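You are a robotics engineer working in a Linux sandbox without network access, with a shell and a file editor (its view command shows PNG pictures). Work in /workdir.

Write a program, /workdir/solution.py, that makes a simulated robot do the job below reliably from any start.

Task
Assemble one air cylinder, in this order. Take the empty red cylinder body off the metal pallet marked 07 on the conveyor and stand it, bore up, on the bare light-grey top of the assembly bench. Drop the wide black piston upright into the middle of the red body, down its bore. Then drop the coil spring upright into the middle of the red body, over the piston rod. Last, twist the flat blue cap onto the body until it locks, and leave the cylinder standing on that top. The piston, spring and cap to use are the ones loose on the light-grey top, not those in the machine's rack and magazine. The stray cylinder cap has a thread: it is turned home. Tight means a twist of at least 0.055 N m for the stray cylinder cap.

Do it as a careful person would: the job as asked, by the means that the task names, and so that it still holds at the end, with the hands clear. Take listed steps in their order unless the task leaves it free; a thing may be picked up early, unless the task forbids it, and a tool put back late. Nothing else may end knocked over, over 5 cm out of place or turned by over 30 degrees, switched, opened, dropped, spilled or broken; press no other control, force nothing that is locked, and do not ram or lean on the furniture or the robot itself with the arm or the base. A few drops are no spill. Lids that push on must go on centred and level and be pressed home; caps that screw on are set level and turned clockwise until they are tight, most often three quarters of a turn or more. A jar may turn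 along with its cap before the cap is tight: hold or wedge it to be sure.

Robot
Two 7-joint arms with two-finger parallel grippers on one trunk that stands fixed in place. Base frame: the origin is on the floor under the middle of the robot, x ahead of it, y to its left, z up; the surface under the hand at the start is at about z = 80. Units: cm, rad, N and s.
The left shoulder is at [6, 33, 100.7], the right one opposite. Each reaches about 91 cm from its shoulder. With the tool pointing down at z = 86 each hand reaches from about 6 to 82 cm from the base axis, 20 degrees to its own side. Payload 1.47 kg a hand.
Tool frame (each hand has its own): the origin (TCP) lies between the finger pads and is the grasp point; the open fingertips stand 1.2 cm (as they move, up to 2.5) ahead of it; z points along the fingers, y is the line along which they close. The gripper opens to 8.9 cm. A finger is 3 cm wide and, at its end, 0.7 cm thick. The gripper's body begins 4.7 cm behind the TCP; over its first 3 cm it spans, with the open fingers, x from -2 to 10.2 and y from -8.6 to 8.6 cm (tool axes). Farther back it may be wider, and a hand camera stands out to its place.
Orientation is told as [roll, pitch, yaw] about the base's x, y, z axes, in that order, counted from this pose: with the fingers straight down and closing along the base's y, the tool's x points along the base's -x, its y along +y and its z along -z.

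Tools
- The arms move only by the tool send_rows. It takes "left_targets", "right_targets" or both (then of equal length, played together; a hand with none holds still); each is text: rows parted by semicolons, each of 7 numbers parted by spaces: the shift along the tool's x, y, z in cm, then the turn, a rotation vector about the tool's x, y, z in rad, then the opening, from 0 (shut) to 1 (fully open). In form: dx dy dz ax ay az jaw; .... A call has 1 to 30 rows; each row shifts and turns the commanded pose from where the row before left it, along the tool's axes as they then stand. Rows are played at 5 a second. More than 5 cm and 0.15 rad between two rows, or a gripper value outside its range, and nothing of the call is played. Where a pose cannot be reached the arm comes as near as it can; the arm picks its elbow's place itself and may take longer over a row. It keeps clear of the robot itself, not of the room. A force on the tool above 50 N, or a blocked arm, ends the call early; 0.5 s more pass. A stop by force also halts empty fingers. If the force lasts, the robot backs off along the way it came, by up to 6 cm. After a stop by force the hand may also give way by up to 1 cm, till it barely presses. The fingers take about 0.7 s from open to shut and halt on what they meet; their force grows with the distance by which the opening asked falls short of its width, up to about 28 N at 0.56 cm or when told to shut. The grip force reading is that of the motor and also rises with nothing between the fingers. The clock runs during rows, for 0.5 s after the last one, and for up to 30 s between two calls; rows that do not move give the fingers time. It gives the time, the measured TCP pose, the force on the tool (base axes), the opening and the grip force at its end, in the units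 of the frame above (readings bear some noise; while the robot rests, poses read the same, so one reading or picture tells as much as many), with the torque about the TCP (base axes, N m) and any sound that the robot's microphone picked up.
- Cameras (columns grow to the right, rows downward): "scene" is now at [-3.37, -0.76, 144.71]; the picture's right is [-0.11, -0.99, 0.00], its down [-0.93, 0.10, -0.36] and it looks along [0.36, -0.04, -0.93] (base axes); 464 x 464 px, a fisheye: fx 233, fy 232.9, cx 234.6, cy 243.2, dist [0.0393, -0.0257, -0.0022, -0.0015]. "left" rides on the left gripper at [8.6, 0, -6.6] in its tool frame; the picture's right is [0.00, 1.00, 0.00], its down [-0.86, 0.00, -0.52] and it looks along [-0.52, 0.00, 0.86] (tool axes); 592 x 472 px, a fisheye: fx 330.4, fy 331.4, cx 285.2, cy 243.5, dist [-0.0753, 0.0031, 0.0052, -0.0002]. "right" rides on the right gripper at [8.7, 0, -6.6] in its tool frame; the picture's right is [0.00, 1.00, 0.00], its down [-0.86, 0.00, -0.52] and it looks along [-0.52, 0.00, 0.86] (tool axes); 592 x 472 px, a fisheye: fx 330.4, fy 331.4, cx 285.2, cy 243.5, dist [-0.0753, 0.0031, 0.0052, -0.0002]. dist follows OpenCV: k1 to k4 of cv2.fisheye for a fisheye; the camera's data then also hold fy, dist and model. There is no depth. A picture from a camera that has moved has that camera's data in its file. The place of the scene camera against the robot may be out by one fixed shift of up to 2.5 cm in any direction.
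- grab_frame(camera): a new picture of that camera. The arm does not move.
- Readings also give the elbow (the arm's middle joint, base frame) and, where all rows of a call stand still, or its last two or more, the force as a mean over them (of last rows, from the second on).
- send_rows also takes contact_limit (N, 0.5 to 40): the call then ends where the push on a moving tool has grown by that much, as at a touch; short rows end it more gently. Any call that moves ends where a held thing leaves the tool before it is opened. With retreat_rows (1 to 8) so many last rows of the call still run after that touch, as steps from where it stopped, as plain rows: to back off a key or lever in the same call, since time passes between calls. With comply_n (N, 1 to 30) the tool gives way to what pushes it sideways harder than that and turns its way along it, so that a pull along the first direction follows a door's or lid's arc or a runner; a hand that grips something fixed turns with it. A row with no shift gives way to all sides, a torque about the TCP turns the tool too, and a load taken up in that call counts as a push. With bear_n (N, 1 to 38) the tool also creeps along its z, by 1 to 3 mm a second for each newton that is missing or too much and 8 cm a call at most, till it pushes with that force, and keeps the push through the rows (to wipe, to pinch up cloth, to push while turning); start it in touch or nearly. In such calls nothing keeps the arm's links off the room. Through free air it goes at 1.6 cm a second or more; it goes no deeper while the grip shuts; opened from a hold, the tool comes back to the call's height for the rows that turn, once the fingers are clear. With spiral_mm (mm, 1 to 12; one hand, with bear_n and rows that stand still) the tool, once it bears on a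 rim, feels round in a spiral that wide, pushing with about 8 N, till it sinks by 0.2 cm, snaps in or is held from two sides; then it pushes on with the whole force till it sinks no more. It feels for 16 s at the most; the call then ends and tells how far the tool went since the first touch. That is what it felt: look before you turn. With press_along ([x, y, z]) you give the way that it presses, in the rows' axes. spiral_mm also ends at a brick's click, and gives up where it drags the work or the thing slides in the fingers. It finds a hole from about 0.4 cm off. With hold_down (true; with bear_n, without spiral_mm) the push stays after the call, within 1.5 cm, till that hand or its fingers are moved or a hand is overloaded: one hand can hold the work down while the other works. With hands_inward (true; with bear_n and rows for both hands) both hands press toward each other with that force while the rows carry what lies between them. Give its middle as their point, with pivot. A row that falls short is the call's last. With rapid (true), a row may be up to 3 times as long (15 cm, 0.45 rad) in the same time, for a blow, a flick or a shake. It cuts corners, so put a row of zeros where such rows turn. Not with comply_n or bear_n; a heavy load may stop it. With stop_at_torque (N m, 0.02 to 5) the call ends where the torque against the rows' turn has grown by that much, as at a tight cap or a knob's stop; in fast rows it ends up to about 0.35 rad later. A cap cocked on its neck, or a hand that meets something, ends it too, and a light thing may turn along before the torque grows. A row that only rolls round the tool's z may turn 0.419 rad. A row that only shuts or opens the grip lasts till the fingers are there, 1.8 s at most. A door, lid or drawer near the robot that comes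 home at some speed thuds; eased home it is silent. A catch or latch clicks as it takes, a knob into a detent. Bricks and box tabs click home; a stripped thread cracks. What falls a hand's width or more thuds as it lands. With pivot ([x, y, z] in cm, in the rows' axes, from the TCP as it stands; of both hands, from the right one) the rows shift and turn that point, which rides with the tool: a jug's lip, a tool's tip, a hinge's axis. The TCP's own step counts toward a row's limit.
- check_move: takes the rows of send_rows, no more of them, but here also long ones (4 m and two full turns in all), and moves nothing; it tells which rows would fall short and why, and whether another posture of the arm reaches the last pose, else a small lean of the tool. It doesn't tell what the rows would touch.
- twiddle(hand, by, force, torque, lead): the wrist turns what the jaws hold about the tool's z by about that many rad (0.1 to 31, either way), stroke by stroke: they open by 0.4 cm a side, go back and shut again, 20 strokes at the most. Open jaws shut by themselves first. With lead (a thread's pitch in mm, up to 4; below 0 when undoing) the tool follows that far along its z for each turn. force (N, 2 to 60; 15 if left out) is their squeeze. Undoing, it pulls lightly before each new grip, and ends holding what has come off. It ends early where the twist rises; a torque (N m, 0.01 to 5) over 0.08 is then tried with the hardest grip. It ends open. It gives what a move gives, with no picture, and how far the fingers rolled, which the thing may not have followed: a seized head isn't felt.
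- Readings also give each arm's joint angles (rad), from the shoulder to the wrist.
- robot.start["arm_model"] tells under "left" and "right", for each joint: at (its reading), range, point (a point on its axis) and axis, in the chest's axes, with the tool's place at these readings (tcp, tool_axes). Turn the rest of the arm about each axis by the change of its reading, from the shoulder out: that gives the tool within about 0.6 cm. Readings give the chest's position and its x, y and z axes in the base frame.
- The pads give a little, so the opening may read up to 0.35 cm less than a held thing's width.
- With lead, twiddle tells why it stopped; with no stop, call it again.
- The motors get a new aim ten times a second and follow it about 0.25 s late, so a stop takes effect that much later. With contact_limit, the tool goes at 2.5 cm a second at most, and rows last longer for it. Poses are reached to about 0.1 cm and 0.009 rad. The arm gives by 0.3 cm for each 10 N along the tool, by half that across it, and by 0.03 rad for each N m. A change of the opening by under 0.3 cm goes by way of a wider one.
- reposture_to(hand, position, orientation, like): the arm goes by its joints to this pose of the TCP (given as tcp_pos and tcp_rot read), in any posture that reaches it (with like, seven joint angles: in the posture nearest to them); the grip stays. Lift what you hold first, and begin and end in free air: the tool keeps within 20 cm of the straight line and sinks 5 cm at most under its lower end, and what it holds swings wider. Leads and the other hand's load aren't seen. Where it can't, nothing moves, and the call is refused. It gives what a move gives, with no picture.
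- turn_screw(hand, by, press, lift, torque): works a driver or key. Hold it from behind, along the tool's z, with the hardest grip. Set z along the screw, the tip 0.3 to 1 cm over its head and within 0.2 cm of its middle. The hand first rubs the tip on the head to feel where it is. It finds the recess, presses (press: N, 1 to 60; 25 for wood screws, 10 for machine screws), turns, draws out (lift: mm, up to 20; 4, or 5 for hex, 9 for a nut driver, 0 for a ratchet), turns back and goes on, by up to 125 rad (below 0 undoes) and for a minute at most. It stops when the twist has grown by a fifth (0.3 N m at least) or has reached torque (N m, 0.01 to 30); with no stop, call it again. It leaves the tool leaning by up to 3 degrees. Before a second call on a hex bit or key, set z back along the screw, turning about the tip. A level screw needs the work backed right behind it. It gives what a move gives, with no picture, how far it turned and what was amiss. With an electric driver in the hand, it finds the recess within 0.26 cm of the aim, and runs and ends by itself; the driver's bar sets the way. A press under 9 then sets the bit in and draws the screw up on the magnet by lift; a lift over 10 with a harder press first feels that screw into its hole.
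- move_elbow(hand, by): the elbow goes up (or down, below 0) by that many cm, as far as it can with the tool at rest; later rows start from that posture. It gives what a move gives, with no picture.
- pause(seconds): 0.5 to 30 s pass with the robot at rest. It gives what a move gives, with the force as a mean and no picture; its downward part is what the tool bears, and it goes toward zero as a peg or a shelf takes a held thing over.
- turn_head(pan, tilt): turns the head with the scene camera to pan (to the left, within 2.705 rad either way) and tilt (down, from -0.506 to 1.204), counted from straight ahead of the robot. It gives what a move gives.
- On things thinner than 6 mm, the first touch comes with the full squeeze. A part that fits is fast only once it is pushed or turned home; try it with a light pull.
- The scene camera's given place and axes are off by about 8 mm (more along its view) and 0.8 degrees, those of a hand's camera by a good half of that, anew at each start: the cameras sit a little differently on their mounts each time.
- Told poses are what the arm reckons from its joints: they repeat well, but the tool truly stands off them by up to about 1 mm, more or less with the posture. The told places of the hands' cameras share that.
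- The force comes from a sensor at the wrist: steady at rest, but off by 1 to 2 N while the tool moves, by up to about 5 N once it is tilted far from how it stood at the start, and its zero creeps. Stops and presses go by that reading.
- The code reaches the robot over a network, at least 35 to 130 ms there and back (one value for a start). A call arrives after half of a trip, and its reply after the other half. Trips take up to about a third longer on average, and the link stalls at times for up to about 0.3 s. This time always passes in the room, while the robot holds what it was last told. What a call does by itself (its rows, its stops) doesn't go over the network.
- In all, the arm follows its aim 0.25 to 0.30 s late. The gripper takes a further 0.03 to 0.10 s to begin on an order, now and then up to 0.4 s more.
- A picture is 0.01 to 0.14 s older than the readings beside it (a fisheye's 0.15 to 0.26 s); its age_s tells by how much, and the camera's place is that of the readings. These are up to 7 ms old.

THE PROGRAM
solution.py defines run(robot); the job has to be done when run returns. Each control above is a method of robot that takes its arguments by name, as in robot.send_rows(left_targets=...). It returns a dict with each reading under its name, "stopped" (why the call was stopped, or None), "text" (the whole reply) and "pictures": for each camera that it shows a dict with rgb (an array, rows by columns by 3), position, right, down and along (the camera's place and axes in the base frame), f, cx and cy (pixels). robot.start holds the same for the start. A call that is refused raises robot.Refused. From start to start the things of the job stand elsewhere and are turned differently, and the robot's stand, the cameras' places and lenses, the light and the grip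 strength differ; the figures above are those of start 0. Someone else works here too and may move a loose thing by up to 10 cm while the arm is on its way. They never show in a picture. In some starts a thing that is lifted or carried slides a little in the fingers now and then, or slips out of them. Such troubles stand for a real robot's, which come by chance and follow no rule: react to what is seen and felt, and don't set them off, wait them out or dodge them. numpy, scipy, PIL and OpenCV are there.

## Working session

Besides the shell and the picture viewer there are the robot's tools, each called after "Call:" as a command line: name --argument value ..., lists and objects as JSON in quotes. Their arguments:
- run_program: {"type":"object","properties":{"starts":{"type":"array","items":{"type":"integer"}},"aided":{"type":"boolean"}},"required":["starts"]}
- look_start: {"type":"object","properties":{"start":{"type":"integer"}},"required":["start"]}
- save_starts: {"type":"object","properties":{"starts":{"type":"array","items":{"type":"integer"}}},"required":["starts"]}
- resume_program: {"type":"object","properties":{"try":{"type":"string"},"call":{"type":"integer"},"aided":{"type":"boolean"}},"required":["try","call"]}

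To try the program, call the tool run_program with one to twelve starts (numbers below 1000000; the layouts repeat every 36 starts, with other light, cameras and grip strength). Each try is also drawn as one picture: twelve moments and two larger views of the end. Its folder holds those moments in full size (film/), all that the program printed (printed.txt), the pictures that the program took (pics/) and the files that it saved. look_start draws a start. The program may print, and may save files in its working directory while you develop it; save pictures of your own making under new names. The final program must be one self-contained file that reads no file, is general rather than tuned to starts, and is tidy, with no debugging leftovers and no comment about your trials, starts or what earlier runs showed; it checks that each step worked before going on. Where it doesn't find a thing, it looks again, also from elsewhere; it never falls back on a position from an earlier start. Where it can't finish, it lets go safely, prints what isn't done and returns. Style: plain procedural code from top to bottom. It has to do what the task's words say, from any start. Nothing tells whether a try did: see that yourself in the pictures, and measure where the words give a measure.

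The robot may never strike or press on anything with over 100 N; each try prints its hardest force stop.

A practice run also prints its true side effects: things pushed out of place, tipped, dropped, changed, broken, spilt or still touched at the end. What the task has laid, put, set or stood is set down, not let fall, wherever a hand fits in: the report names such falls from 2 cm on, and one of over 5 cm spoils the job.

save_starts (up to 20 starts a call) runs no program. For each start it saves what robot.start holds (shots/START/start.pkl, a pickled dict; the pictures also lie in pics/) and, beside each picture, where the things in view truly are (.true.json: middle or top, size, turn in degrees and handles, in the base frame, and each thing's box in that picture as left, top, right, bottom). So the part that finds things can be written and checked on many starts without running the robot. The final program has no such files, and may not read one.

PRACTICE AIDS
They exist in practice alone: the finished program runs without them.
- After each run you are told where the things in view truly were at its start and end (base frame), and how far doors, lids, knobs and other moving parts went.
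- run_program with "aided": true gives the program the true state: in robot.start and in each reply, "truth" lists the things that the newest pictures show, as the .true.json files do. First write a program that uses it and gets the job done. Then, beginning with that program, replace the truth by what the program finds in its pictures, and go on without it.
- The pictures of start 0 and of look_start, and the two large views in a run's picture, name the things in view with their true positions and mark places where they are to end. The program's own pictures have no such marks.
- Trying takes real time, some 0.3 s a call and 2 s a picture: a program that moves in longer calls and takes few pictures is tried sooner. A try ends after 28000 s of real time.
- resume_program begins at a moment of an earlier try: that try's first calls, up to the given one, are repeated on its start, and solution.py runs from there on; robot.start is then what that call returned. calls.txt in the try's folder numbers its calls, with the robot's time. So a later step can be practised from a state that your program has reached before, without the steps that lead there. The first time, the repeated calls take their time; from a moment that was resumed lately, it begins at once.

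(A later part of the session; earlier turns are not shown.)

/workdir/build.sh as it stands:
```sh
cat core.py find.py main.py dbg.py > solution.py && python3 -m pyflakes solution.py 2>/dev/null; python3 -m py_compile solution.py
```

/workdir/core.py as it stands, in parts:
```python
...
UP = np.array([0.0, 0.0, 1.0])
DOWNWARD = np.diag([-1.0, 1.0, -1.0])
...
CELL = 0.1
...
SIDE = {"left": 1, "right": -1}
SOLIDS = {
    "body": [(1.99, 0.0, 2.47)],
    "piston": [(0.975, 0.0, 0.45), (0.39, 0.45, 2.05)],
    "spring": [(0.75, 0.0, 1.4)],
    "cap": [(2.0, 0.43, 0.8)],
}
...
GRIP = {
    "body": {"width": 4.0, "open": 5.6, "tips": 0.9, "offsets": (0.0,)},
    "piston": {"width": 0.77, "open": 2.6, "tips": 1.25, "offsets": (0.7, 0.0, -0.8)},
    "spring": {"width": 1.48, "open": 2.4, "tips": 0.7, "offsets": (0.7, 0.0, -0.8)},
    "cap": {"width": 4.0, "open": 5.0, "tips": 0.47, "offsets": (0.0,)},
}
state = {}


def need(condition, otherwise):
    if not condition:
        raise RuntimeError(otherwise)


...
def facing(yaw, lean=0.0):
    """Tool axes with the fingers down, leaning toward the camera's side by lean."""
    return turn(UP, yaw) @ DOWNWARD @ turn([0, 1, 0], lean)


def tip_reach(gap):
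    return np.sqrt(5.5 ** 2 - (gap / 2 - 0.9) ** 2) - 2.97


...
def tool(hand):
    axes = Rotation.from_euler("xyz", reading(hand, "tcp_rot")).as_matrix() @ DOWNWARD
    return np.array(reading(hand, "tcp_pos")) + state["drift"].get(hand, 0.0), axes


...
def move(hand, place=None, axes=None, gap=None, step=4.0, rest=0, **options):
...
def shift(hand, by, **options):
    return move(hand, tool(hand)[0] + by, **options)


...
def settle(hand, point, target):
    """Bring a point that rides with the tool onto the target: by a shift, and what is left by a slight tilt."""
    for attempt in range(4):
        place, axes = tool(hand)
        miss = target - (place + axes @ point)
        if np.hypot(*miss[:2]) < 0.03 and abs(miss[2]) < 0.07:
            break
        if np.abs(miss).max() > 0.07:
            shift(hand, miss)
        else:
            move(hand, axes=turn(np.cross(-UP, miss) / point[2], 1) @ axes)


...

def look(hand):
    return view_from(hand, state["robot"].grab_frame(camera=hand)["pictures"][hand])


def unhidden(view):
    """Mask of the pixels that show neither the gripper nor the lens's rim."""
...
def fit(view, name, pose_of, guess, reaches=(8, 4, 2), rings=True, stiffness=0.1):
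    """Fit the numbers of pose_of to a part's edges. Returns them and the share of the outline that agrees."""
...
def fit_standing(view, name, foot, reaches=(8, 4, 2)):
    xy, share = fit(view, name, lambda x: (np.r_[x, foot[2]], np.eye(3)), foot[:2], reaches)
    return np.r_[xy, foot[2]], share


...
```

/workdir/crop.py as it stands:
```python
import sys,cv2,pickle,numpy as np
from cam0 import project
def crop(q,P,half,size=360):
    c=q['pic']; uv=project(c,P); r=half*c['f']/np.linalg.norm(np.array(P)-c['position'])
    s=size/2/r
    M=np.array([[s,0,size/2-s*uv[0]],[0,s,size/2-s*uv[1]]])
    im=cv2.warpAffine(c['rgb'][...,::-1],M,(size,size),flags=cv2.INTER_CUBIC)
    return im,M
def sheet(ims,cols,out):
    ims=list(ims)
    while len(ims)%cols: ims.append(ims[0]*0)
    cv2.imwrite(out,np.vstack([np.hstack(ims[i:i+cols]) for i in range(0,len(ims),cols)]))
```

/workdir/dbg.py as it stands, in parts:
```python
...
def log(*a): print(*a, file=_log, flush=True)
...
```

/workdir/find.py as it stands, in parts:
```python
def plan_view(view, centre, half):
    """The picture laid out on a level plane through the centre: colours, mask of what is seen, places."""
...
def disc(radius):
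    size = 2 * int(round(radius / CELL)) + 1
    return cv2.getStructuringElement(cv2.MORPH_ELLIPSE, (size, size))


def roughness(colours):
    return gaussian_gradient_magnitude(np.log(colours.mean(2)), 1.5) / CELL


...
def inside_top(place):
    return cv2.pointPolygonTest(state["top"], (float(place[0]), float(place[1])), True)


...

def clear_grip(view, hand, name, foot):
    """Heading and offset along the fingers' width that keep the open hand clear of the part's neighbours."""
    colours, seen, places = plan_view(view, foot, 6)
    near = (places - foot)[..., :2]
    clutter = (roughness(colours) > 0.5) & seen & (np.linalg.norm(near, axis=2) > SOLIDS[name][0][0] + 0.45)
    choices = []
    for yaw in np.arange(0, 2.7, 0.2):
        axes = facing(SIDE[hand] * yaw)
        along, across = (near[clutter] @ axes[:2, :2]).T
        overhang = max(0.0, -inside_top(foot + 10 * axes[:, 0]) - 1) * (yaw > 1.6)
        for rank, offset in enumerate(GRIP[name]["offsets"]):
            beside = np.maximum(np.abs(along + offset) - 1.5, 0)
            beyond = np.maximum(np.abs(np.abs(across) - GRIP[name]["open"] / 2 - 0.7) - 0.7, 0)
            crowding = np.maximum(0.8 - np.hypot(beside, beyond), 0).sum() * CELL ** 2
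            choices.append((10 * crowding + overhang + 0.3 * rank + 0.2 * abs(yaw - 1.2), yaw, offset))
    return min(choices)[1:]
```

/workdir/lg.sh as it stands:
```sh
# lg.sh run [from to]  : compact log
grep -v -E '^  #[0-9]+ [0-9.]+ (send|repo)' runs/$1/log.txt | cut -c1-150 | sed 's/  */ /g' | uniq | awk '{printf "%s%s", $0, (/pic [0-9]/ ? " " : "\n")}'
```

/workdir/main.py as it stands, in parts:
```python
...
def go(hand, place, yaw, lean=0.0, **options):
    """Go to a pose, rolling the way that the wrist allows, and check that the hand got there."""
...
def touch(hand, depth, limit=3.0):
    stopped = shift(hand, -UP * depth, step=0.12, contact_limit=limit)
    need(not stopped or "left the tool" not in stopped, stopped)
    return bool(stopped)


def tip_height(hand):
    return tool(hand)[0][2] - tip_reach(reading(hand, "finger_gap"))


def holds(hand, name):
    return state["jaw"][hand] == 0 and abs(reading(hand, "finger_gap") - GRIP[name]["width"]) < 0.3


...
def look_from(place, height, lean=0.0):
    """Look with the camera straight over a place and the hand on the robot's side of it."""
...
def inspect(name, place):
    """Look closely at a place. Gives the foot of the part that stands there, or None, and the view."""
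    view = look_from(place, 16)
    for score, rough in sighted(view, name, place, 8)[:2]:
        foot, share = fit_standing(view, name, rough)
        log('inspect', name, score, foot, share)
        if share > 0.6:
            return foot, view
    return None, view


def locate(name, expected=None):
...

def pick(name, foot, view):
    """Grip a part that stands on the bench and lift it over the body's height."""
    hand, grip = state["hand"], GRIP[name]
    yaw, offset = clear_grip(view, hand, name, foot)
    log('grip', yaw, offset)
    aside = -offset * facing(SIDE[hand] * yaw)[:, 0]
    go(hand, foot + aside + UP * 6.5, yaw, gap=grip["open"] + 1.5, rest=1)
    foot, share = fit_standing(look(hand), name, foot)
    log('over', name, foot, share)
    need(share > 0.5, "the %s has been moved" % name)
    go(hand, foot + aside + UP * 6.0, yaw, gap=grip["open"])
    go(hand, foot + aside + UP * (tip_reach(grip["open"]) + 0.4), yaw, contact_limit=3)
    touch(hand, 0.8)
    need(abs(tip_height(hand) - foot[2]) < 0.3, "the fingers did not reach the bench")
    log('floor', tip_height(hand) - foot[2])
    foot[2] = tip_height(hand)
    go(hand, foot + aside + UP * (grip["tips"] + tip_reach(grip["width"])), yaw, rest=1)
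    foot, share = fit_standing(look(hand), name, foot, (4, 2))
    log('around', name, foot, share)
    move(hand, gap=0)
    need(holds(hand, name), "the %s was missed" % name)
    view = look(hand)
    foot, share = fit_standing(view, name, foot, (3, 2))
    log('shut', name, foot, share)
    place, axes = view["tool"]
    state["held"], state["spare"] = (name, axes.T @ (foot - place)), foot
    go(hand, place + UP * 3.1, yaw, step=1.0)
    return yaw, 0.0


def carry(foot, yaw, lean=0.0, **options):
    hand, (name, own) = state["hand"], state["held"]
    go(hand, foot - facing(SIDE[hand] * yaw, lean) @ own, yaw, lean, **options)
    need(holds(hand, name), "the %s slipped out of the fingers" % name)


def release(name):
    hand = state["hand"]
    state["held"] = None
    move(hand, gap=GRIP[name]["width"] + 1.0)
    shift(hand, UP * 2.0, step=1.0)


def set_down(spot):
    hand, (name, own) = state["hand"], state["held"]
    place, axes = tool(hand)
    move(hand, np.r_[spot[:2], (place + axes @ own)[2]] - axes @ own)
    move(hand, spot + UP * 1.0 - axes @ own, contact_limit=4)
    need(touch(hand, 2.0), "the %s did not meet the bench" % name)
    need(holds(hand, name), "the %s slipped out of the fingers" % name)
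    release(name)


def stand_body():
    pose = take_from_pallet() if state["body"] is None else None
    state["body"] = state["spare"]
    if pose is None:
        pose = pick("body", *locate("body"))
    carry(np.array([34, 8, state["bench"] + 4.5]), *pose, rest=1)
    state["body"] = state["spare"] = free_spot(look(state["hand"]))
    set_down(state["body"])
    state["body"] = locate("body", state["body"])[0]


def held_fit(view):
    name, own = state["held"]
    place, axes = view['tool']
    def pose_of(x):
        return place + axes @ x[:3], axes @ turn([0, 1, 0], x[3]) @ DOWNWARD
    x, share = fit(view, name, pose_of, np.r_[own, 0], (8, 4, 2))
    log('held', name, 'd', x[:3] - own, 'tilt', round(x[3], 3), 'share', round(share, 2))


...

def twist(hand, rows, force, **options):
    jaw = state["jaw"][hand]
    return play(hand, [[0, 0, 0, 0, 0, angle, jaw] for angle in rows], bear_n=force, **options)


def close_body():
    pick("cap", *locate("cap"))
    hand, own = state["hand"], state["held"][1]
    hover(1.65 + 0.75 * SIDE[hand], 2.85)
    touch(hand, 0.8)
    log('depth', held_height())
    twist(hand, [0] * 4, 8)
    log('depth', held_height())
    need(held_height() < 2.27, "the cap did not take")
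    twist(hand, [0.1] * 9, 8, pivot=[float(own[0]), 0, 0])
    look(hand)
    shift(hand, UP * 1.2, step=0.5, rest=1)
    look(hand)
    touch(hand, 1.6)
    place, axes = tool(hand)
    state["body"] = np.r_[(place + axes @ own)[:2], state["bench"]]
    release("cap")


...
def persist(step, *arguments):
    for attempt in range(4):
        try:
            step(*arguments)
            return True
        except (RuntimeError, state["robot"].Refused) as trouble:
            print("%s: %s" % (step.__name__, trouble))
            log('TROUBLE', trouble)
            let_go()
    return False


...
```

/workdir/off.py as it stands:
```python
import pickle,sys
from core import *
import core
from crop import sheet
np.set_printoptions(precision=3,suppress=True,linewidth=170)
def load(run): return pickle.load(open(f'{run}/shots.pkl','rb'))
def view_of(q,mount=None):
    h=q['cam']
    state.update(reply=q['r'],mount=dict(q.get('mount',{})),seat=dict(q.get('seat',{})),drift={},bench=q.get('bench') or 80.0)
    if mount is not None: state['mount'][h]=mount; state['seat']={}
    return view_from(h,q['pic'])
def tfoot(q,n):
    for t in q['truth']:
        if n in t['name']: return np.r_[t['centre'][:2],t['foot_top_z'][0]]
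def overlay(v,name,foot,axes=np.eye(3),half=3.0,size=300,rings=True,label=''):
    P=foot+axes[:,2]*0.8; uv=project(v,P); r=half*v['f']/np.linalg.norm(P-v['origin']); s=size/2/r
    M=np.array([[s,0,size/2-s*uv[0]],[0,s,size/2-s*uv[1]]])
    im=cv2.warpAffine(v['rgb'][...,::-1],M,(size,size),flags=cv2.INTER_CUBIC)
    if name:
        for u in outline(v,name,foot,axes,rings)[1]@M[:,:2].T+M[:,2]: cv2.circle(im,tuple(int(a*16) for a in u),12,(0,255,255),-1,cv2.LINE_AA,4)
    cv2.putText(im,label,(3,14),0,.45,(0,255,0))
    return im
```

```bash
cd /workdir; cp main.py main_v1.py; cp find.py find_v1.py; python3 - <<'EOF'
import re
f=open('find.py').read()
i=f.index('def clear_grip')
f=f[:i]+'''def clear_grip(view, hand, name, foot):
    """Heading and offset along the fingers' width that keep the open hand clear of the part's neighbours."""
    colours, seen, places = plan_view(view, foot, 6)
    near = (places - foot)[..., :2]
    top = np.zeros(seen.shape, np.uint8)
    cv2.fillConvexPoly(top, ((state["top"] - places[0, 0, :2]) / CELL)[:, ::-1].round().astype(np.int32), 1)
    apart = np.linalg.norm(near, axis=2) > SOLIDS[name][0][0] + 0.45
    clutter = (roughness(colours) > 0.5) & seen & apart & (cv2.erode(top, disc(0.4)) > 0)
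    choices = []
    for yaw in np.arange(0, 2.7, 0.2):
        axes = facing(SIDE[hand] * yaw)
        along, across = np.moveaxis(near @ axes[:2, :2], 2, 0)
        overhang = max(0.0, -inside_top(foot + 10 * axes[:, 0]) - 1) * (yaw > 1.6)
        for rank, offset in enumerate(GRIP[name]["offsets"]):
            beside = np.maximum(np.abs(along + offset) - 1.5, 0)
            beyond = np.maximum(np.abs(np.abs(across) - GRIP[name]["open"] / 2 - 0.7) - 0.7, 0)
            clearance = np.hypot(beside, beyond)
            crowding = 10 * np.maximum(0.8 - clearance[clutter], 0).sum() + 0.6 * (clearance[top == 0] < 0.1).sum()
            blocked = sum(3 * max(0.0, 1 - abs(yaw - tried) - abs(offset - by) / 2) for tried, by in state["blocked"])
            choices.append((crowding * CELL ** 2 + overhang + blocked + 0.3 * rank + 0.2 * abs(yaw - 1.2), yaw, offset))
    return min(choices)[1:]
'''
open('find.py','w').write(f)
m=open('main.py').read()
m=m.replace('''    view = look_from(place, 16)
    for score''','''    view = look_from(place, 16, 0.3)
    for score''')
a=m.index('def pick('); b=m.index('def carry(')
m=m[:a]+'''def pick(name, foot, view):
    """Grip a part that stands on the bench and lift it over the body's height."""
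    hand, grip = state["hand"], GRIP[name]
    yaw, offset = clear_grip(view, hand, name, foot)
    log('grip', round(yaw, 1), offset)
    aside = -offset * facing(SIDE[hand] * yaw)[:, 0]
    go(hand, foot + aside + UP * 6.5, yaw, gap=grip["open"] + 1.5, rest=2)
    view = look(hand)
    foot, share = fit_standing(view, name, foot)
    log('over', name, foot, round(share, 2))
    need(share > 0.5, "the %s has been moved" % name)
    go(hand, foot + aside + UP * 6.0, yaw, gap=grip["open"])
    if not move(hand, foot + aside + UP * (tip_reach(grip["open"]) + 0.4), contact_limit=3):
        touch(hand, 0.8)
    if tip_height(hand) > foot[2] + 0.3:
        state["blocked"].append((yaw, offset))
    need(abs(tip_height(hand) - foot[2]) < 0.3, "the fingers did not reach the bench")
    log('floor', round(tip_height(hand) - foot[2], 2))
    foot = fit_standing(view, name, np.r_[foot[:2], tip_height(hand)])[0]
    go(hand, foot + aside + UP * (grip["tips"] + tip_reach(grip["width"])), yaw)
    move(hand, gap=0)
    need(holds(hand, name), "the %s was missed" % name)
    place, axes = tool(hand)
    state["held"], state["spare"] = (name, axes.T @ (foot - place) * [1, 0, 1]), foot
    log('own', axes.T @ (foot - place))
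    go(hand, place + UP * 3.1, yaw, step=1.0)
    return yaw, 0.0


'''+m[b:]
a=m.index('def held_fit('); b=m.index('def twist(')
m=m[:a]+'''def slide_seen(view):
    """How far the held part shows away from where it was gripped, and the share of its outline that is seen."""
    name, own = state["held"]
    place, axes = view["tool"]
    slide, share = fit(view, name, lambda x: (place + axes @ (own + [*x, 0]), axes @ DOWNWARD), np.zeros(2))
    log('held', name, slide, round(share, 2))
    return slide, share


def hover(yaw):
    """Carry the held part beside the body, find the body anew and bring the part over its bore."""
    hand = state["hand"]
    carry(state["body"] + UP * 3.1 - 4.8 * facing(SIDE[hand] * yaw)[:, 0], yaw, step=3.0, rest=2)
    view = look(hand)
    slide_seen(view)
    foot, share = fit_standing(view, "body", state["body"])
    log('body', foot, round(share, 2))
    need(share > 0.55, "the body has been moved")
    state["body"] = foot
    carry(foot + UP * 3.0, yaw)


def held_height():
    place, axes = tool(state["hand"])
    return (place + axes @ state["held"][1])[2] - state["bench"]


def enter_bore(name, yaw):
    """Lower the held part into the bore; where it meets the rim, lift it a little and try beside that place."""
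    hand, own = state["hand"], state["held"][1]
    for hop in HOPS:
        target = state["body"] + UP * 2.7 + facing(SIDE[hand] * yaw) @ np.r_[hop, 0] * 0.13
        carry(target, yaw)
        settle(hand, own, target)
        touch(hand, GRIP[name]["tips"] + 0.55, 2.0)
        log('depth', hop, round(held_height(), 2))
        need(holds(hand, name), "the %s slipped out of the fingers" % name)
        if held_height() < 2.05:
            return
        need(held_height() < 2.62, "the %s has slid in the fingers" % name)
        shift(hand, UP * 0.25)
    raise RuntimeError("the %s did not enter the bore" % name)


def drop_in(name):
    state["body"] = locate("body", state["body"])[0]
    pick(name, *locate(name))
    hover(1.2)
    enter_bore(name, 1.2)
    release(name)


'''+m[b:]
m=m.replace('''    pick("cap", *locate("cap"))
    hand, own = state["hand"], state["held"][1]
    hover(1.65 + 0.75 * SIDE[hand], 2.85)
''','''    state["body"] = locate("body", state["body"])[0]
    pick("cap", *locate("cap"))
    hand, own = state["hand"], state["held"][1]
    hover(1.65 + 0.75 * SIDE[hand])
    settle(hand, own, state["body"] + UP * 2.85)
''')
m=m.replace('''    look(hand)
    shift(hand, UP * 1.2, step=0.5, rest=1)
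    look(hand)
    touch(hand, 1.6)
''','')
m=m.replace('''    set_down(state["body"])
    state["body"] = locate("body", state["body"])[0]
''','''    set_down(state["body"])
''')
m=m.replace('''    move(hand, np.r_[spot[:2], (place + axes @ own)[2]] - axes @ own)
    move(hand, spot + UP * 1.0 - axes @ own, contact_limit=4)
    need(touch(hand, 2.0), "the %s did not meet the bench" % name)
''','''    stopped = move(hand, np.r_[spot[:2], (place + axes @ own)[2]] - axes @ own, step=3.0)
    need(not stopped, stopped)
    move(hand, spot + UP * 1.0 - axes @ own, contact_limit=4)
    need(holds(hand, name), "the %s slipped out of the fingers" % name)
    need(touch(hand, 2.0), "the %s did not meet the bench" % name)
''')
m=m.replace('''    for attempt in range(4):
        try:
            step''','''    state["blocked"] = []
    for attempt in range(6):
        try:
            step''')
m=m.replace('''print("%s: %s" % (step.__name__, trouble))''','''print("%s: %s" % (step.__name__, str(trouble)[:70]))''')
open('main.py','w').write(m)
c=open('core.py').read()
c=c.replace('state = {}\n','HOPS = [(0, 0), (1, 0), (-1, 0), (0, 1), (0, -1), (1, 1), (-1, -1), (1, -1), (-1, 1), (2, 0), (-2, 0)]\nstate = {}\n')
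open('core.py','w').write(c)
EOF
sh build.sh; cat tab.py; cat o1.py | head -30
```

```text
import json,pickle,glob
for s in range(36):
    d=pickle.load(open(f'shots/{s}/start.pkl','rb'))
    T={}
    for c in ['scene','right','left']:
        for t in json.load(open(f'shots/{s}/pics/000_{c}.true.json'))['things']:
            T[t['name']]=t
    print(s,'L',d['left_tcp_pos'],'R',d['right_tcp_pos'],d['head pan, tilt'])
    o=''
    for n,t in T.items():
        if 'size' not in t:
            if s<3: print('   ',t)
            continue
        o+=f" | {n.split()[-1]} {t.get('centre',t.get('top'))} {t['yaw']:.0f}" + (f" tilt {t['tilt']}" if t.get('tilt') else '')
    print('   ',o)
from off import *
exec(open('find.py').read())
S=load('runs/015_start18'); ims=[]
for i,n in [(24,'piston'),(25,'piston'),(26,'piston'),(30,'piston'),(31,'piston'),(32,'piston'),(46,'spring'),(48,'spring'),(49,'spring'),(50,'spring')]:
    v=view_of(S[i]); t=tfoot(S[i],n); f,sh=fit_standing(v,n,t,(4,2)); print(i,t,f,round(sh,2),round(v['bias'],2))
    ims.append(overlay(v,n,f,half=2.4,size=280,label=str(i)))
S=load('runs/015_start15')
for i in range(len(S)):
    if S[i]['tag'] in('inspect','pick') and 12<i<19:
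        v=view_of(S[i]); t=tfoot(S[i],'piston'); ims.append(overlay(v,'piston',t,half=5,size=280,label=str(i)+S[i]['tag']))
ims+= [ims[0]*0]*5
cv2.imwrite('v/a.png',np.vstack([np.hstack(ims[k:k+5]) for k in (0,5,10)]))
```

```bash
cd /workdir; cat > sm.py <<'EOF'
import sys,glob,re
# sm.py run-prefix [keys] : one compact line per event
keys=sys.argv[2].split(',') if len(sys.argv)>2 else ['TROUBLE','CHANGED','depth','held','grip','calib','top']
for d in sorted(glob.glob('runs/%s*'%sys.argv[1])):
    out=[];n=''
    for l in open(d+'/log.txt'):
        m=re.match(r'\s+#(\d+)',l)
        if m: n=m.group(1); continue
        l=re.sub(r'\s+',' ',l.strip())
        if any(l.startswith(k) for k in keys):
            l=re.sub(r'(\d\.\d\d)\d+',r'\1',l).replace('stopped in row','row').replace('; the commanded pose is now the measured one','').replace(' (left hand): the held thing left the tool',' SLIP')
            if l.startswith('calib'): l=l.split('[')[0]
            out.append(('#'+n+' ' if l[0].isupper() else '')+l[:90])
    print('==',d[5:],n,'calls:',' | '.join(out))
EOF
```

```text
(no output)
```

Call:
run_program --starts '[15,18,21,4,14,26,24,3]' --aided true

```text
start 15: the program ran to its end; ended at 159 s after 111 calls; force stops 0; side effects: none; picture: runs/016_start15/film.png
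truly, at the start (base frame, cm): wide-bore cylinder body middle [64.8, 36.5, 98.1], turned -78.0 degrees; bench top top [36.5, -37.3, 80.0], turned -90.0 degrees; wide piston middle [52.9, -7.2, 81.0], turned -65.0 degrees; coil spring middle [30.0, 23.0, 80.7], turned -173.0 degrees; stray cylinder cap middle [48.5, -2.3, 80.4], turned -90.0 degrees
truly, at the end (base frame, cm): wide-bore cylinder body middle [41.7, 8.4, 81.2], turned -78.0 degrees; bench top top [36.5, -37.3, 80.0], turned -90.0 degrees; wide piston middle [41.7, 8.4, 81.3], turned -3.0 degrees; coil spring middle [30.0, 23.0, 80.7], turned -173.0 degrees; gauge lever middle [60.6, -47.3, 94.0], turned to -0.0 degrees (shut 0.0, open 55.0); stray cylinder cap middle [48.5, -2.3, 80.4], turned -90.0 degrees; left plug front thumb screw middle [63.4, 16.7, 86.0], turned to 0.0 degrees (shut 0.0, open 270.0); gauge zero key middle [66.0, -51.7, 96.1], slid to -0.0 (shut 0.0, open 0.3); left signal plug middle [65.7, 16.7, 85.1], turned -90.0 degrees; left plug rear thumb screw middle [68.0, 16.7, 86.0], turned to 0.0 degrees (shut 0.0, open 270.0)
truly, parts that move: gauge lever turns from 0 (shut) to 55 (open) degrees: -0 at the start, -0 to -0 on the way, -0 at the end; left plug front thumb screw turns from 0 (shut) to 270 (open) degrees: 0 at the start, 0 to 0 on the way, 0 at the end; left plug rear thumb screw turns from 0 (shut) to 270 (open) degrees: 0 at the start, 0 to 0 on the way, 0 at the end; right plug front thumb screw turns from 0 (shut) to 270 (open) degrees: 0 at the start, 0 to 0 on the way, 0 at the end; right plug rear thumb screw turns from 0 (shut) to 270 (open) degrees: 0 at the start, 0 to 0 on the way, 0 at the end; spring shuttle slides from 0 (shut) to 76 (open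) mm: 0 at the start, 0 to 0 on the way, 0 at the end; stopper pin slides from 0 (shut) to 17 (open) mm: 0 at the start, 0 to 0 on the way, 0 at the end; left clamp knob turns from 0 (shut) to 90 (open) degrees: 0 at the start, 0 to 0 on the way, 0 at the end
drop_in: the arm fell short
drop_in: the arm fell short
drop_in: the arm fell short
drop_in: the arm fell short
drop_in: the arm fell short
drop_in: the arm fell short
NOT DONE

start 18: the program ran to its end; ended at 195 s after 135 calls; force stops 0; side effects: none; picture: runs/016_start18/film.png
truly, at the start (base frame, cm): wide-bore cylinder body middle [64.7, 36.5, 98.1], turned -78.0 degrees; bench top top [36.5, -37.3, 80.0], turned -90.0 degrees; wide piston middle [51.5, 22.5, 81.0], turned -35.0 degrees; coil spring middle [54.4, 4.9, 80.7], turned 124.0 degrees; stray cylinder cap middle [48.5, -2.3, 80.4], turned -90.0 degrees
truly, at the end (base frame, cm): wide-bore cylinder body middle [42.4, 11.4, 81.2], turned -104.0 degrees; bench top top [36.5, -37.3, 80.0], turned -90.0 degrees; wide piston middle [42.4, 11.4, 81.3], turned -15.0 degrees; stray cylinder cap middle [42.4, 11.4, 82.5], turned -69.0 degrees; gauge lever middle [60.7, -47.2, 94.0], turned to -0.0 degrees (shut 0.0, open 55.0); gauge zero key middle [66.0, -51.7, 96.1], slid to -0.0 (shut 0.0, open 0.3)
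truly, parts that move: gauge lever turns from 0 (shut) to 55 (open) degrees: -0 at the start, -0 to -0 on the way, -0 at the end; right plug front thumb screw turns from 0 (shut) to 270 (open) degrees: 0 at the start, 0 to 0 on the way, 0 at the end; left plug front thumb screw turns from 0 (shut) to 270 (open) degrees: 0 at the start, 0 to 0 on the way, 0 at the end; left plug rear thumb screw turns from 0 (shut) to 270 (open) degrees: 0 at the start, 0 to 0 on the way, 0 at the end; right plug rear thumb screw turns from 0 (shut) to 270 (open) degrees: 0 at the start, 0 to 0 on the way, 0 at the end; spring shuttle slides from 0 (shut) to 76 (open) mm: 0 at the start, 0 to 0 on the way, 0 at the end; right clamp knob turns from 0 (shut) to 90 (open) degrees: 0 at the start, 0 to 0 on the way, 0 at the end; left clamp knob turns from 0 (shut) to 90 (open) degrees: 0 at the start, 0 to 0 on the way, 0 at the end
done

start 21: the program ran to its end; ended at 214 s after 142 calls; force stops 0; side effects: none; picture: runs/016_start21/film.png
truly, at the start (base frame, cm): wide-bore cylinder body middle [64.8, 36.5, 98.1], turned -78.0 degrees; bench top top [36.5, -37.3, 80.0], turned -90.0 degrees; wide piston middle [44.3, 2.7, 81.0], turned 138.0 degrees; coil spring middle [50.0, -8.6, 80.7], turned 73.0 degrees; workpiece pallet middle [70.5, 39.8, 95.4], turned -90.0 degrees; stray cylinder cap middle [48.5, -2.3, 80.4], turned -90.0 degrees
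truly, at the end (base frame, cm): wide-bore cylinder body middle [41.9, 10.4, 81.2], turned -101.0 degrees; bench top top [36.5, -37.3, 80.0], turned -90.0 degrees; wide piston middle [41.9, 10.4, 81.3], turned 118.0 degrees; stray cylinder cap middle [41.9, 10.4, 82.5], turned -12.0 degrees; gauge lever middle [60.6, -47.3, 94.0], turned to -0.0 degrees (shut 0.0, open 55.0); gauge zero key middle [66.0, -51.7, 96.1], slid to -0.0 (shut 0.0, open 0.3); right plug front thumb screw middle [63.4, -18.8, 86.0], turned to 0.0 degrees (shut 0.0, open 270.0)
truly, parts that move: gauge lever turns from 0 (shut) to 55 (open) degrees: -0 at the start, -0 to -0 on the way, -0 at the end; gauge zero key slides from 0 (shut) to 3 (open) mm: -0 at the start, -0 to -0 on the way, -0 at the end; right plug front thumb screw turns from 0 (shut) to 270 (open) degrees: 0 at the start, 0 to 0 on the way, 0 at the end; left plug front thumb screw turns from 0 (shut) to 270 (open) degrees: 0 at the start, 0 to 0 on the way, 0 at the end; left plug rear thumb screw turns from 0 (shut) to 270 (open) degrees: 0 at the start, 0 to 0 on the way, 0 at the end; right plug rear thumb screw turns from 0 (shut) to 270 (open) degrees: 0 at the start, 0 to 0 on the way, 0 at the end; spring shuttle slides from 0 (shut) to 76 (open) mm: 0 at the start, 0 to 0 on the way, 0 at the end; stopper pin slides from 0 (shut) to 17 (open) mm: 0 at the start, 0 to 0 on the way, 0 at the end
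prepare: the views of the cap do not agree
done

start 4: the program ran to its end; ended at 200 s after 139 calls; force stops 0; side effects: none; picture: runs/016_start4/film.png
truly, at the start (base frame, cm): wide-bore cylinder body middle [64.7, 36.5, 98.1], turned -78.0 degrees; bench top top [36.5, -37.3, 80.0], turned -90.0 degrees; wide piston middle [54.1, 9.7, 81.0], turned 109.0 degrees; coil spring middle [27.0, 16.3, 80.7], turned -171.0 degrees; stray cylinder cap middle [48.5, -2.3, 80.4], turned -90.0 degrees; workpiece pallet middle [70.5, 39.8, 95.4], turned -90.0 degrees; right plug front thumb screw middle [63.4, -18.8, 86.0], turned to 0.0 degrees (shut 0.0, open 270.0)
truly, at the end (base frame, cm): wide-bore cylinder body middle [64.7, 36.5, 98.1], turned -78.0 degrees; bench top top [36.5, -37.3, 80.0], turned -90.0 degrees; wide piston middle [54.1, 9.7, 81.0], turned 109.0 degrees; stray cylinder cap middle [48.5, -2.3, 80.4], turned -90.0 degrees; right plug front thumb screw middle [63.4, -18.8, 86.0], turned to 0.0 degrees (shut 0.0, open 270.0); right signal plug middle [65.7, -18.8, 85.1], turned -90.0 degrees; right signal cable middle [69.1, -16.1, 86.2]; right plug rear thumb screw middle [68.0, -18.8, 86.0], turned to 0.0 degrees (shut 0.0, open 270.0); left signal plug middle [65.7, 16.7, 85.1], turned -90.0 degrees; left signal cable middle [69.0, 20.1, 85.8]; gauge lever middle [60.7, -47.2, 94.0], turned to -0.0 degrees (shut 0.0, open 55.0); gauge zero key middle [66.0, -51.7, 96.1], slid to -0.0 (shut 0.0, open 0.3)
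truly, parts that move: right plug front thumb screw turns from 0 (shut) to 270 (open) degrees: 0 at the start, 0 to 0 on the way, 0 at the end; gauge lever turns from 0 (shut) to 55 (open) degrees: -0 at the start, -0 to -0 on the way, -0 at the end; left plug front thumb screw turns from 0 (shut) to 270 (open) degrees: 0 at the start, 0 to 0 on the way, 0 at the end; left plug rear thumb screw turns from 0 (shut) to 270 (open) degrees: 0 at the start, 0 to 0 on the way, 0 at the end; right plug rear thumb screw turns from 0 (shut) to 270 (open) degrees: 0 at the start, 0 to 0 on the way, 0 at the end; spring shuttle slides from 0 (shut) to 76 (open) mm: 0 at the start, 0 to 0 on the way, 0 at the end; gauge zero key slides from 0 (shut) to 3 (open) mm: -0 at the start, -0 to -0 on the way, -0 at the end
prepare: the views of the cap do not agree
prepare: the views of the cap do not agree
prepare: the views of the cap do not agree
prepare: the views of the cap do not agree
prepare: the views of the cap do not agree
prepare: the views of the cap do not agree
NOT DONE

start 14: the program ran to its end; ended at 197 s after 133 calls; force stops 0; side effects: none; picture: runs/016_start14/film.png
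truly, at the start (base frame, cm): wide-bore cylinder body middle [64.8, 36.5, 98.1], turned -78.0 degrees; bench top top [36.5, -37.3, 80.0], turned -90.0 degrees; wide piston middle [53.3, 3.5, 81.0], turned -115.0 degrees; coil spring middle [40.1, -0.5, 80.7], turned 110.0 degrees; stray cylinder cap middle [48.5, -2.3, 80.4], turned -90.0 degrees; right plug front thumb screw middle [63.4, -18.8, 86.0], turned to 0.0 degrees (shut 0.0, open 270.0)
truly, at the end (base frame, cm): wide-bore cylinder body middle [41.6, 7.3, 81.2], turned -103.0 degrees; bench top top [36.5, -37.3, 80.0], turned -90.0 degrees; wide piston middle [41.6, 7.2, 81.3], turned -134.0 degrees; stray cylinder cap middle [41.6, 7.3, 82.5], turned -126.0 degrees; gauge lever middle [60.6, -47.3, 94.0], turned to -0.0 degrees (shut 0.0, open 55.0); right plug front thumb screw middle [63.4, -18.8, 86.0], turned to 0.0 degrees (shut 0.0, open 270.0); gauge zero key middle [66.0, -51.7, 96.1], slid to -0.0 (shut 0.0, open 0.3); right signal plug middle [65.7, -18.8, 85.1], turned -90.0 degrees
truly, parts that move: right plug front thumb screw turns from 0 (shut) to 270 (open) degrees: 0 at the start, 0 to 0 on the way, 0 at the end; gauge lever turns from 0 (shut) to 55 (open) degrees: -0 at the start, -0 to -0 on the way, -0 at the end; left plug front thumb screw turns from 0 (shut) to 270 (open) degrees: 0 at the start, 0 to 0 on the way, 0 at the end; left plug rear thumb screw turns from 0 (shut) to 270 (open) degrees: 0 at the start, 0 to 0 on the way, 0 at the end; right plug rear thumb screw turns from 0 (shut) to 270 (open) degrees: 0 at the start, 0 to 0 on the way, 0 at the end; spring shuttle slides from 0 (shut) to 76 (open) mm: 0 at the start, 0 to 0 on the way, 0 at the end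; left clamp knob turns from 0 (shut) to 90 (open) degrees: 0 at the start, 0 to 0 on the way, 0 at the end; stopper pin slides from 0 (shut) to 17 (open) mm: 0 at the start, 0 to 0 on the way, 0 at the end
drop_in: the fingers did not reach the bench
done

start 26: the program ran to its end; ended at 192 s after 130 calls; force stops 0; side effects: none; picture: runs/016_start26/film.png
truly, at the start (base frame, cm): wide-bore cylinder body middle [69.8, 41.5, 98.1], turned -78.0 degrees; bench top top [41.5, -32.3, 80.0], turned -90.0 degrees; wide piston middle [58.6, 22.9, 81.0], turned -45.0 degrees; coil spring middle [31.4, 15.6, 80.7], turned 42.0 degrees; stray cylinder cap middle [53.5, 2.7, 80.4], turned -90.0 degrees
truly, at the end (base frame, cm): wide-bore cylinder body middle [42.2, 7.7, 81.2], turned -101.0 degrees; bench top top [41.5, -32.3, 80.0], turned -90.0 degrees; wide piston middle [42.1, 7.7, 81.3], turned -14.0 degrees; stray cylinder cap middle [42.2, 7.7, 82.5], turned -11.0 degrees; gauge lever middle [65.6, -42.3, 94.0], turned to -0.0 degrees (shut 0.0, open 55.0); right plug front thumb screw middle [68.4, -13.8, 86.0], turned to 0.0 degrees (shut 0.0, open 270.0)
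truly, parts that move: gauge lever turns from 0 (shut) to 55 (open) degrees: -0 at the start, -0 to -0 on the way, -0 at the end; left plug front thumb screw turns from 0 (shut) to 270 (open) degrees: 0 at the start, 0 to 0 on the way, 0 at the end; left plug rear thumb screw turns from 0 (shut) to 270 (open) degrees: 0 at the start, 0 to 0 on the way, 0 at the end; right plug front thumb screw turns from 0 (shut) to 270 (open) degrees: 0 at the start, 0 to 0 on the way, 0 at the end; right plug rear thumb screw turns from 0 (shut) to 270 (open) degrees: 0 at the start, 0 to 0 on the way, 0 at the end; spring shuttle slides from 0 (shut) to 76 (open) mm: 0 at the start, 0 to 0 on the way, 0 at the end; right clamp knob turns from 0 (shut) to 90 (open) degrees: 0 at the start, 0 to 0 on the way, 0 at the end; left clamp knob turns from 0 (shut) to 90 (open) degrees: 0 at the start, 0 to 0 on the way, 0 at the end
done

start 24: the program ran to its end; ended at 190 s after 123 calls; force stops 0; side effects: none; picture: runs/016_start24/film.png
truly, at the start (base frame, cm): wide-bore cylinder body middle [64.7, 36.5, 98.1], turned -78.0 degrees; bench top top [36.5, -37.3, 80.0], turned -90.0 degrees; wide piston middle [52.5, 15.7, 81.0], turned -34.0 degrees; coil spring middle [32.1, 22.1, 80.7], turned 45.0 degrees; stray cylinder cap middle [48.5, -2.3, 80.4], turned -90.0 degrees; workpiece pallet middle [70.5, 39.8, 95.4], turned -90.0 degrees
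truly, at the end (base frame, cm): wide-bore cylinder body middle [42.1, 7.4, 81.2], turned -102.0 degrees; bench top top [36.5, -37.3, 80.0], turned -90.0 degrees; wide piston middle [42.1, 7.3, 81.3], turned 12.0 degrees; stray cylinder cap middle [42.1, 7.4, 82.5], turned -11.0 degrees; gauge lever middle [60.7, -47.2, 94.0], turned to -0.0 degrees (shut 0.0, open 55.0); right plug front thumb screw middle [63.4, -18.8, 86.0], turned to 0.0 degrees (shut 0.0, open 270.0); gauge zero key middle [66.0, -51.7, 96.1], slid to -0.0 (shut 0.0, open 0.3); right signal plug middle [65.7, -18.8, 85.1], turned -90.0 degrees
truly, parts that move: gauge lever turns from 0 (shut) to 55 (open) degrees: -0 at the start, -0 to -0 on the way, -0 at the end; gauge zero key slides from 0 (shut) to 3 (open) mm: -0 at the start, -0 to -0 on the way, -0 at the end; right plug front thumb screw turns from 0 (shut) to 270 (open) degrees: 0 at the start, 0 to 0 on the way, 0 at the end; left plug front thumb screw turns from 0 (shut) to 270 (open) degrees: 0 at the start, 0 to 0 on the way, 0 at the end; left plug rear thumb screw turns from 0 (shut) to 270 (open) degrees: 0 at the start, 0 to 0 on the way, 0 at the end; right plug rear thumb screw turns from 0 (shut) to 270 (open) degrees: 0 at the start, 0 to 0 on the way, 0 at the end; spring shuttle slides from 0 (shut) to 76 (open) mm: 0 at the start, 0 to 0 on the way, 0 at the end; right clamp knob turns from 0 (shut) to 90 (open) degrees: 0 at the start, 0 to 0 on the way, 0 at the end
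done

start 3: the program ran to its end; ended at 174 s after 121 calls; force stops 0; side effects: none; picture: runs/016_start3/film.png
truly, at the start (base frame, cm): wide-bore cylinder body middle [64.8, 36.5, 98.1], turned -78.0 degrees; bench top top [36.5, -37.3, 80.0], turned -90.0 degrees; wide piston middle [47.0, 22.6, 81.0], turned 34.0 degrees; coil spring middle [30.1, 15.1, 80.7], turned -122.0 degrees; workpiece pallet middle [70.5, 39.8, 95.4], turned -90.0 degrees; stray cylinder cap middle [48.5, -2.3, 80.4], turned -90.0 degrees; right plug front thumb screw middle [63.4, -18.8, 86.0], turned to 0.0 degrees (shut 0.0, open 270.0); right signal plug middle [65.7, -18.8, 85.1], turned -90.0 degrees; right signal cable middle [69.1, -16.1, 86.2]; right plug rear thumb screw middle [68.0, -18.8, 86.0], turned to 0.0 degrees (shut 0.0, open 270.0); left signal cable middle [69.0, 20.1, 85.8]
truly, at the end (base frame, cm): wide-bore cylinder body middle [41.9, 7.5, 81.2], turned -102.0 degrees; bench top top [36.5, -37.3, 80.0], turned -90.0 degrees; wide piston middle [41.9, 7.6, 81.3], turned 11.0 degrees; stray cylinder cap middle [41.9, 7.5, 82.5], turned -126.0 degrees; gauge lever middle [60.6, -47.3, 94.0], turned to -0.0 degrees (shut 0.0, open 55.0); right plug front thumb screw middle [63.4, -18.8, 86.0], turned to 0.0 degrees (shut 0.0, open 270.0); gauge zero key middle [66.0, -51.7, 96.1], slid to -0.0 (shut 0.0, open 0.3); right signal plug middle [65.7, -18.8, 85.1], turned -90.0 degrees
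truly, parts that move: right plug front thumb screw turns from 0 (shut) to 270 (open) degrees: 0 at the start, 0 to 0 on the way, 0 at the end; right plug rear thumb screw turns from 0 (shut) to 270 (open) degrees: 0 at the start, 0 to 0 on the way, 0 at the end; gauge lever turns from 0 (shut) to 55 (open) degrees: -0 at the start, -0 to -0 on the way, -0 at the end; gauge zero key slides from 0 (shut) to 3 (open) mm: -0 at the start, -0 to -0 on the way, -0 at the end; left plug front thumb screw turns from 0 (shut) to 270 (open) degrees: 0 at the start, 0 to 0 on the way, 0 at the end; left plug rear thumb screw turns from 0 (shut) to 270 (open) degrees: 0 at the start, 0 to 0 on the way, 0 at the end; spring shuttle slides from 0 (shut) to 76 (open) mm: 0 at the start, 0 to 0 on the way, 0 at the end; left clamp knob turns from 0 (shut) to 90 (open) degrees: 0 at the start, 0 to 0 on the way, 0 at the end
done
```

```bash
cd /workdir; python3 sm.py 016 | cut -c1-900; tail -8 runs/016_start15/log.txt | cut -c1-260
```

```text
== 016_start14 133 calls: calibrated 0.25  | grip 0.2 -0.8 | #51 TROUBLE the fingers did not reach the bench | grip 1.2 0.7 | held piston [-0.03 -0.01] 1.0 | depth (0, 0) 1.32 | #75 CHANGED piston ([41.1, 7.9, 82.3], 1) ([41.0, 7.9, 81.3], 0) | grip 1.2 0.7 | held spring [-0.01 -0.03] 1.0 | depth (0, 0) 1.84 | #98 CHANGED spring ([41.1, 7.9, 82.6], 1) ([41.1, 7.9, 81.5], 0) | grip 2.0 0.0 | held cap [-0.01 -0.04] 1.0 | #119 CHANGED piston ([41.1, 7.8, 81.3], 0) ([41.3, 7.7, 81.3], 0) | #119 CHANGED spring ([41.1, 7.9, 81.5], 0) ([41.4, 7.7, 81.5], 0) | depth 2.10 | depth 2.08 | top 2.94 | #128 CHANGED body ([41.3, 7.8, 81.2], 0) ([41.6, 7.3, 81.2], 0) | #128 CHANGED piston ([41.4, 7.7, 81.3], 0) ([41.6, 7.2, 81.3], 0) | #128 CHANGED spring ([41.5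, 7.6, 81.5], 0) ([41.7, 7.1, 81.4], 0) | #128 CHANGED cap ([41.3, 7.8, 82.5], 0) ([41.6, 7.3, 82.5], 0)
== 016_start15 111 calls: calibrated 0.14  | grip 0.0 -0.8 | held piston [0. 0.] 0.0 | depth (0, 0) 1.57 | #67 CHANGED piston ([41.7, 8.3, 82.4], 0) ([41.7, 8.4, 81.3], 0) | #73 TROUBLE the arm fell short | #80 TROUBLE the arm fell short | #87 TROUBLE the arm fell short | #94 TROUBLE the arm fell short | #101 TROUBLE the arm fell short | #108 TROUBLE the arm fell short
== 016_start18 135 calls: calibrated 0.19  | grip 0.8 -0.8 | held piston [-0.02 0. ] 1.0 | depth (0, 0) 1.21 | #64 CHANGED body ([41.6, 11.9, 81.3], 0) ([41.8, 11.8, 81.2], 0) | #64 CHANGED piston ([41.6, 11.9, 82.3], 1) ([41.8, 11.9, 81.3], 0) | grip 1.4 0.7 | held spring [0.02 0.02] 1.0 | depth (0, 0) 1.79 | #97 CHANGED spring ([41.8, 11.9, 82.6], 2) ([41.9, 11.8, 81.5], 0) | grip 1.0 0.0 | held cap [0.01 0.00] 1.0 | depth 2.12 | depth 2.01 | #122 CHANGED body ([41.8, 11.7, 81.2], 0) ([42.0, 11.7, 81.2], 0) | #122 CHANGED piston ([41.8, 11.7, 81.3], 0) ([42.0, 11.7, 81.3], 0) | #122 CHANGED spring ([41.9, 11.7, 81.5], 0) ([42.1, 11.6, 81.5], 0) | top 2.85 | #130 CHANGED body ([42.0, 11.7, 81.2], 0) ([42.4, 11.4, 81.2], 0) | #130 CHANGED piston ([42.0, 11.7, 81.3], 0) ([42.4, 11.4, 81.3], 0) | #130 CHANGED spring ([42.1, 11.6, 81.5], 0) ([42.4, 11.3, 81.4], 0) | #130 CHANGED cap ([42.0,
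== 016_start21 142 calls: calibrated 1.36  | #20 TROUBLE the views of the cap do not agree | calibrated 0.18  | grip 1.2 0.7 | held piston [0.06 0.04] 1.0 | depth (0, 0) 1.23 | #83 CHANGED piston ([41.4, 10.8, 82.2], 1) ([41.4, 10.8, 81.3], 0) | grip 1.6 0.7 | held spring [-0.28 0.03] 1.0 | depth (0, 0) 1.77 | #106 CHANGED spring ([41.5, 10.8, 82.8], 1) ([41.4, 10.8, 81.5], 0) | grip 0.0 0.0 | held cap [0.00 0.04 ] 1.0 | depth 2.11 | depth 2.03 | top 2.93 | #137 CHANGED body ([41.5, 10.7, 81.2], 0) ([41.9, 10.4, 81.2], 0) | #137 CHANGED piston ([41.5, 10.7, 81.3], 0) ([41.8, 10.4, 81.3], 0) | #137 CHANGED spring ([41.5, 10.7, 81.5], 0) ([41.8, 10.4, 81.4], 0) | #137 CHANGED cap ([41.5, 10.7, 82.5], 0) ([41.9, 10.4, 82.5], 0)
== 016_start24 123 calls: calibrated 0.23  | grip 0.0 -0.8 | held piston [-0.01 -0.11] 1.0 | depth (0, 0) 1.27 | #63 CHANGED piston ([41.5, 7.8, 82.3], 1) ([41.5, 7.9, 81.3], 0) | grip 1.2 0.7 | held spring [-0.10 -0.05] 1.0 | depth (0, 0) 1.8 | #84 CHANGED spring ([41.4, 7.8, 82.7], 0) ([41.4, 7.8, 81.5], 0) | grip 0.0 0.0 | held cap [ 0.02 -0.06] 1.0 | depth 2.12 | #109 CHANGED spring ([41.5, 7.8, 81.5], 1) ([41.7, 7.7, 81.5], 0) | depth 2.07 | top 2.90 | #118 CHANGED body ([41.6, 7.7, 81.2], 0) ([42.0, 7.4, 81.2], 0) | #118 CHANGED piston ([41.7, 7.7, 81.3], 0) ([42.1, 7.3, 81.3], 0) | #118 CHANGED spring ([41.7, 7.6, 81.5], 0) ([42.0, 7.3, 81.4], 0) | #118 CHANGED cap ([41.6, 7.7, 82.5], 0) ([42.0, 7.4, 82.5], 0)
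== 016_start26 130 calls: calibrated 0.25  | grip 0.2 -0.8 | held piston [0. 0.] 0.0 | depth (0, 0) 1.24 | #65 CHANGED piston ([41.6, 8.1, 82.3], 0) ([41.6, 8.1, 81.3], 0) | grip 1.2 0.7 | held spring [0.00 0.00] 1.0 | depth (0, 0) 1.78 | #92 CHANGED spring ([41.5, 8.1, 82.5], 1) ([41.6, 8.1, 81.5], 0) | grip 0.0 0.0 | held cap [ 0.03 -0.00] 1.0 | depth 2.10 | depth 2.09 | top 2.91 | #125 CHANGED body ([41.7, 8.0, 81.2], 0) ([42.1, 7.7, 81.2], 0) | #125 CHANGED piston ([41.7, 8.0, 81.3], 0) ([42.1, 7.7, 81.3], 0) | #125 CHANGED spring ([41.8, 8.0, 81.5], 0) ([42.2, 7.7, 81.4], 0) | #125 CHANGED cap ([41.7, 8.0, 82.5], 0) ([42.1, 7.7, 82.5], 0)
== 016_start3 121 calls: calibrated 0.25  | grip 1.2 0.7 | held piston [-0.02 -0.04] 1.0 | depth (0, 0) 1.21 | #60 CHANGED body ([41.6, 8.0, 81.3], 0) ([41.4, 8.0, 81.2], 0) | #60 CHANGED piston ([41.7, 8.0, 82.3], 1) ([41.3, 8.0, 81.3], 0) | grip 1.2 0.7 | held spring [-0.04 -0.07] 0.78 | depth (0, 0) 1.79 | #85 CHANGED spring ([41.4, 7.9, 82.5], 0) ([41.2, 8.2, 81.5], 0) | grip 2.0 0.0 | held cap [-0.00 -0.05] 1.0 | #106 CHANGED body ([41.3, 8.0, 81.2], 0) ([41.3, 7.9, 81.5], 2) | #106 CHANGED piston ([41.3, 8.1, 81.3], 0) ([41.3, 8.0, 81.6], 2) | #106 CHANGED spring ([41.2, 8.2, 81.5], 0) ([41.2, 8.0, 81.7], 2) | depth 2.34 | #107 CHANGED body ([41.3, 7.9, 81.5], 2) ([41.5, 7.9, 81.2], 1) | #107 CHANGED piston ([41.3, 8.0, 81.6], 2) ([41.4, 7.9, 81.3], 1) | #107 CHANGED spring ([41.2, 8.0, 81.7], 2) ([41.4, 7.9, 81.5], 1) | depth 2.09 | top 2.93 | #116 CHANGED body ([41.5, 7.8, 81.2],
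== 016_start4 139 calls: calibrated 5.74  | #20 TROUBLE the views of the cap do not agree | calibrated 5.00  | #43 TROUBLE the views of the cap do not agree | calibrated 4.64  | #66 TROUBLE the views of the cap do not agree | calibrated 5.25  | #89 TROUBLE the views of the cap do not agree | calibrated 5.10  | #112 TROUBLE the views of the cap do not agree | calibrated 4.57  | #135 TROUBLE the views of the cap do not agree
inspect body 1.0 [41.664  8.485 80.016] 0.9470198675496688
  #106 153.0 send l [40.68, 11.98, 104.59] [0.002, 0.398, -3.141] F [-0.3, 0.6, -0.3] T [-0.08, -0.07, -0.04] g 8.88 0.1 
  #107 pic 29 survey
  #108 155.6 send l [25.66, 21.72, 88.89] [0.0, 0.316, -3.135] F [-0.3, 0.1, 0.0] T [-0.02, -0.05, -0.02] g 8.88 0.1 
TROUBLE the arm fell short
  #109 156.5 send l [25.69, 21.7, 88.93] [0.0, 0.314, -3.136] F [-0.3, 0.3, 0.0] T [-0.05, -0.04, -0.01] g 8.88 0.0 
  #110 157.3 send l [25.69, 21.7, 88.92] [0.0, 0.314, -3.136] F [-0.4, 0.3, -0.2] T [-0.05, -0.07, -0.02] g 8.88 0.1 
  #111 159.3 send l [25.71, 21.69, 100.06] [0.0, 0.311, -3.138] F [-0.3, 0.3, -0.7] T [-0.03, -0.07, -0.01] g 8.88 0.1 
```

```bash
cd /workdir; cat > o2.py <<'EOF'
from off import *
exec(open('find.py').read())
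ims=[]
for run in ('016_start4','016_start21'):
    S=load('runs/'+run)
    for i in range(1,7):
        v=view_of(S[i]); t=tfoot(S[i],'cap')
        place,sh = fit(v, 'cap', lambda x: (x, np.eye(3)), t, (25, 12, 4, 2), stiffness=1.0)
        print(run,i,S[i]['tag'],t,place,round(sh,2))
        ims.append(overlay(v,'cap',place,half=6,size=230,label=str(i)))
sheet(ims,6,'v/a.png')
EOF
python3 o2.py
```

```text
016_start4 1 prepare [48.5 -2.3 80. ] [47.734 -2.739 78.93 ] 1.0
016_start4 2 tune_camera [48.5 -2.3 80. ] [47.704 -2.587 78.906] 1.0
016_start4 3 tune_camera [48.5 -2.3 80. ] [47.916 -1.881 78.862] 1.0
016_start4 4 tune_camera [48.5 -2.3 80. ] [48.355 -1.655 78.91 ] 1.0
016_start4 5 tune_camera [48.5 -2.3 80. ] [48.862 -1.745 78.881] 1.0
016_start4 6 tune_camera [48.5 -2.3 80. ] [47.714 -2.133 80.486] 0.58
016_start21 1 prepare [48.5 -2.3 80. ] [48.454 -2.169 80.066] 1.0
016_start21 2 tune_camera [48.5 -2.3 80. ] [48.514 -2.19  79.98 ] 1.0
016_start21 3 tune_camera [48.5 -2.3 80. ] [48.612 -2.416 79.961] 1.0
016_start21 4 tune_camera [48.5 -2.3 80. ] [48.534 -2.557 80.03 ] 1.0
016_start21 5 tune_camera [48.5 -2.3 80. ] [48.477 -2.594 80.003] 1.0
016_start21 6 tune_camera [48.5 -2.3 80. ] [48.257 -2.625 79.972] 1.0
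```

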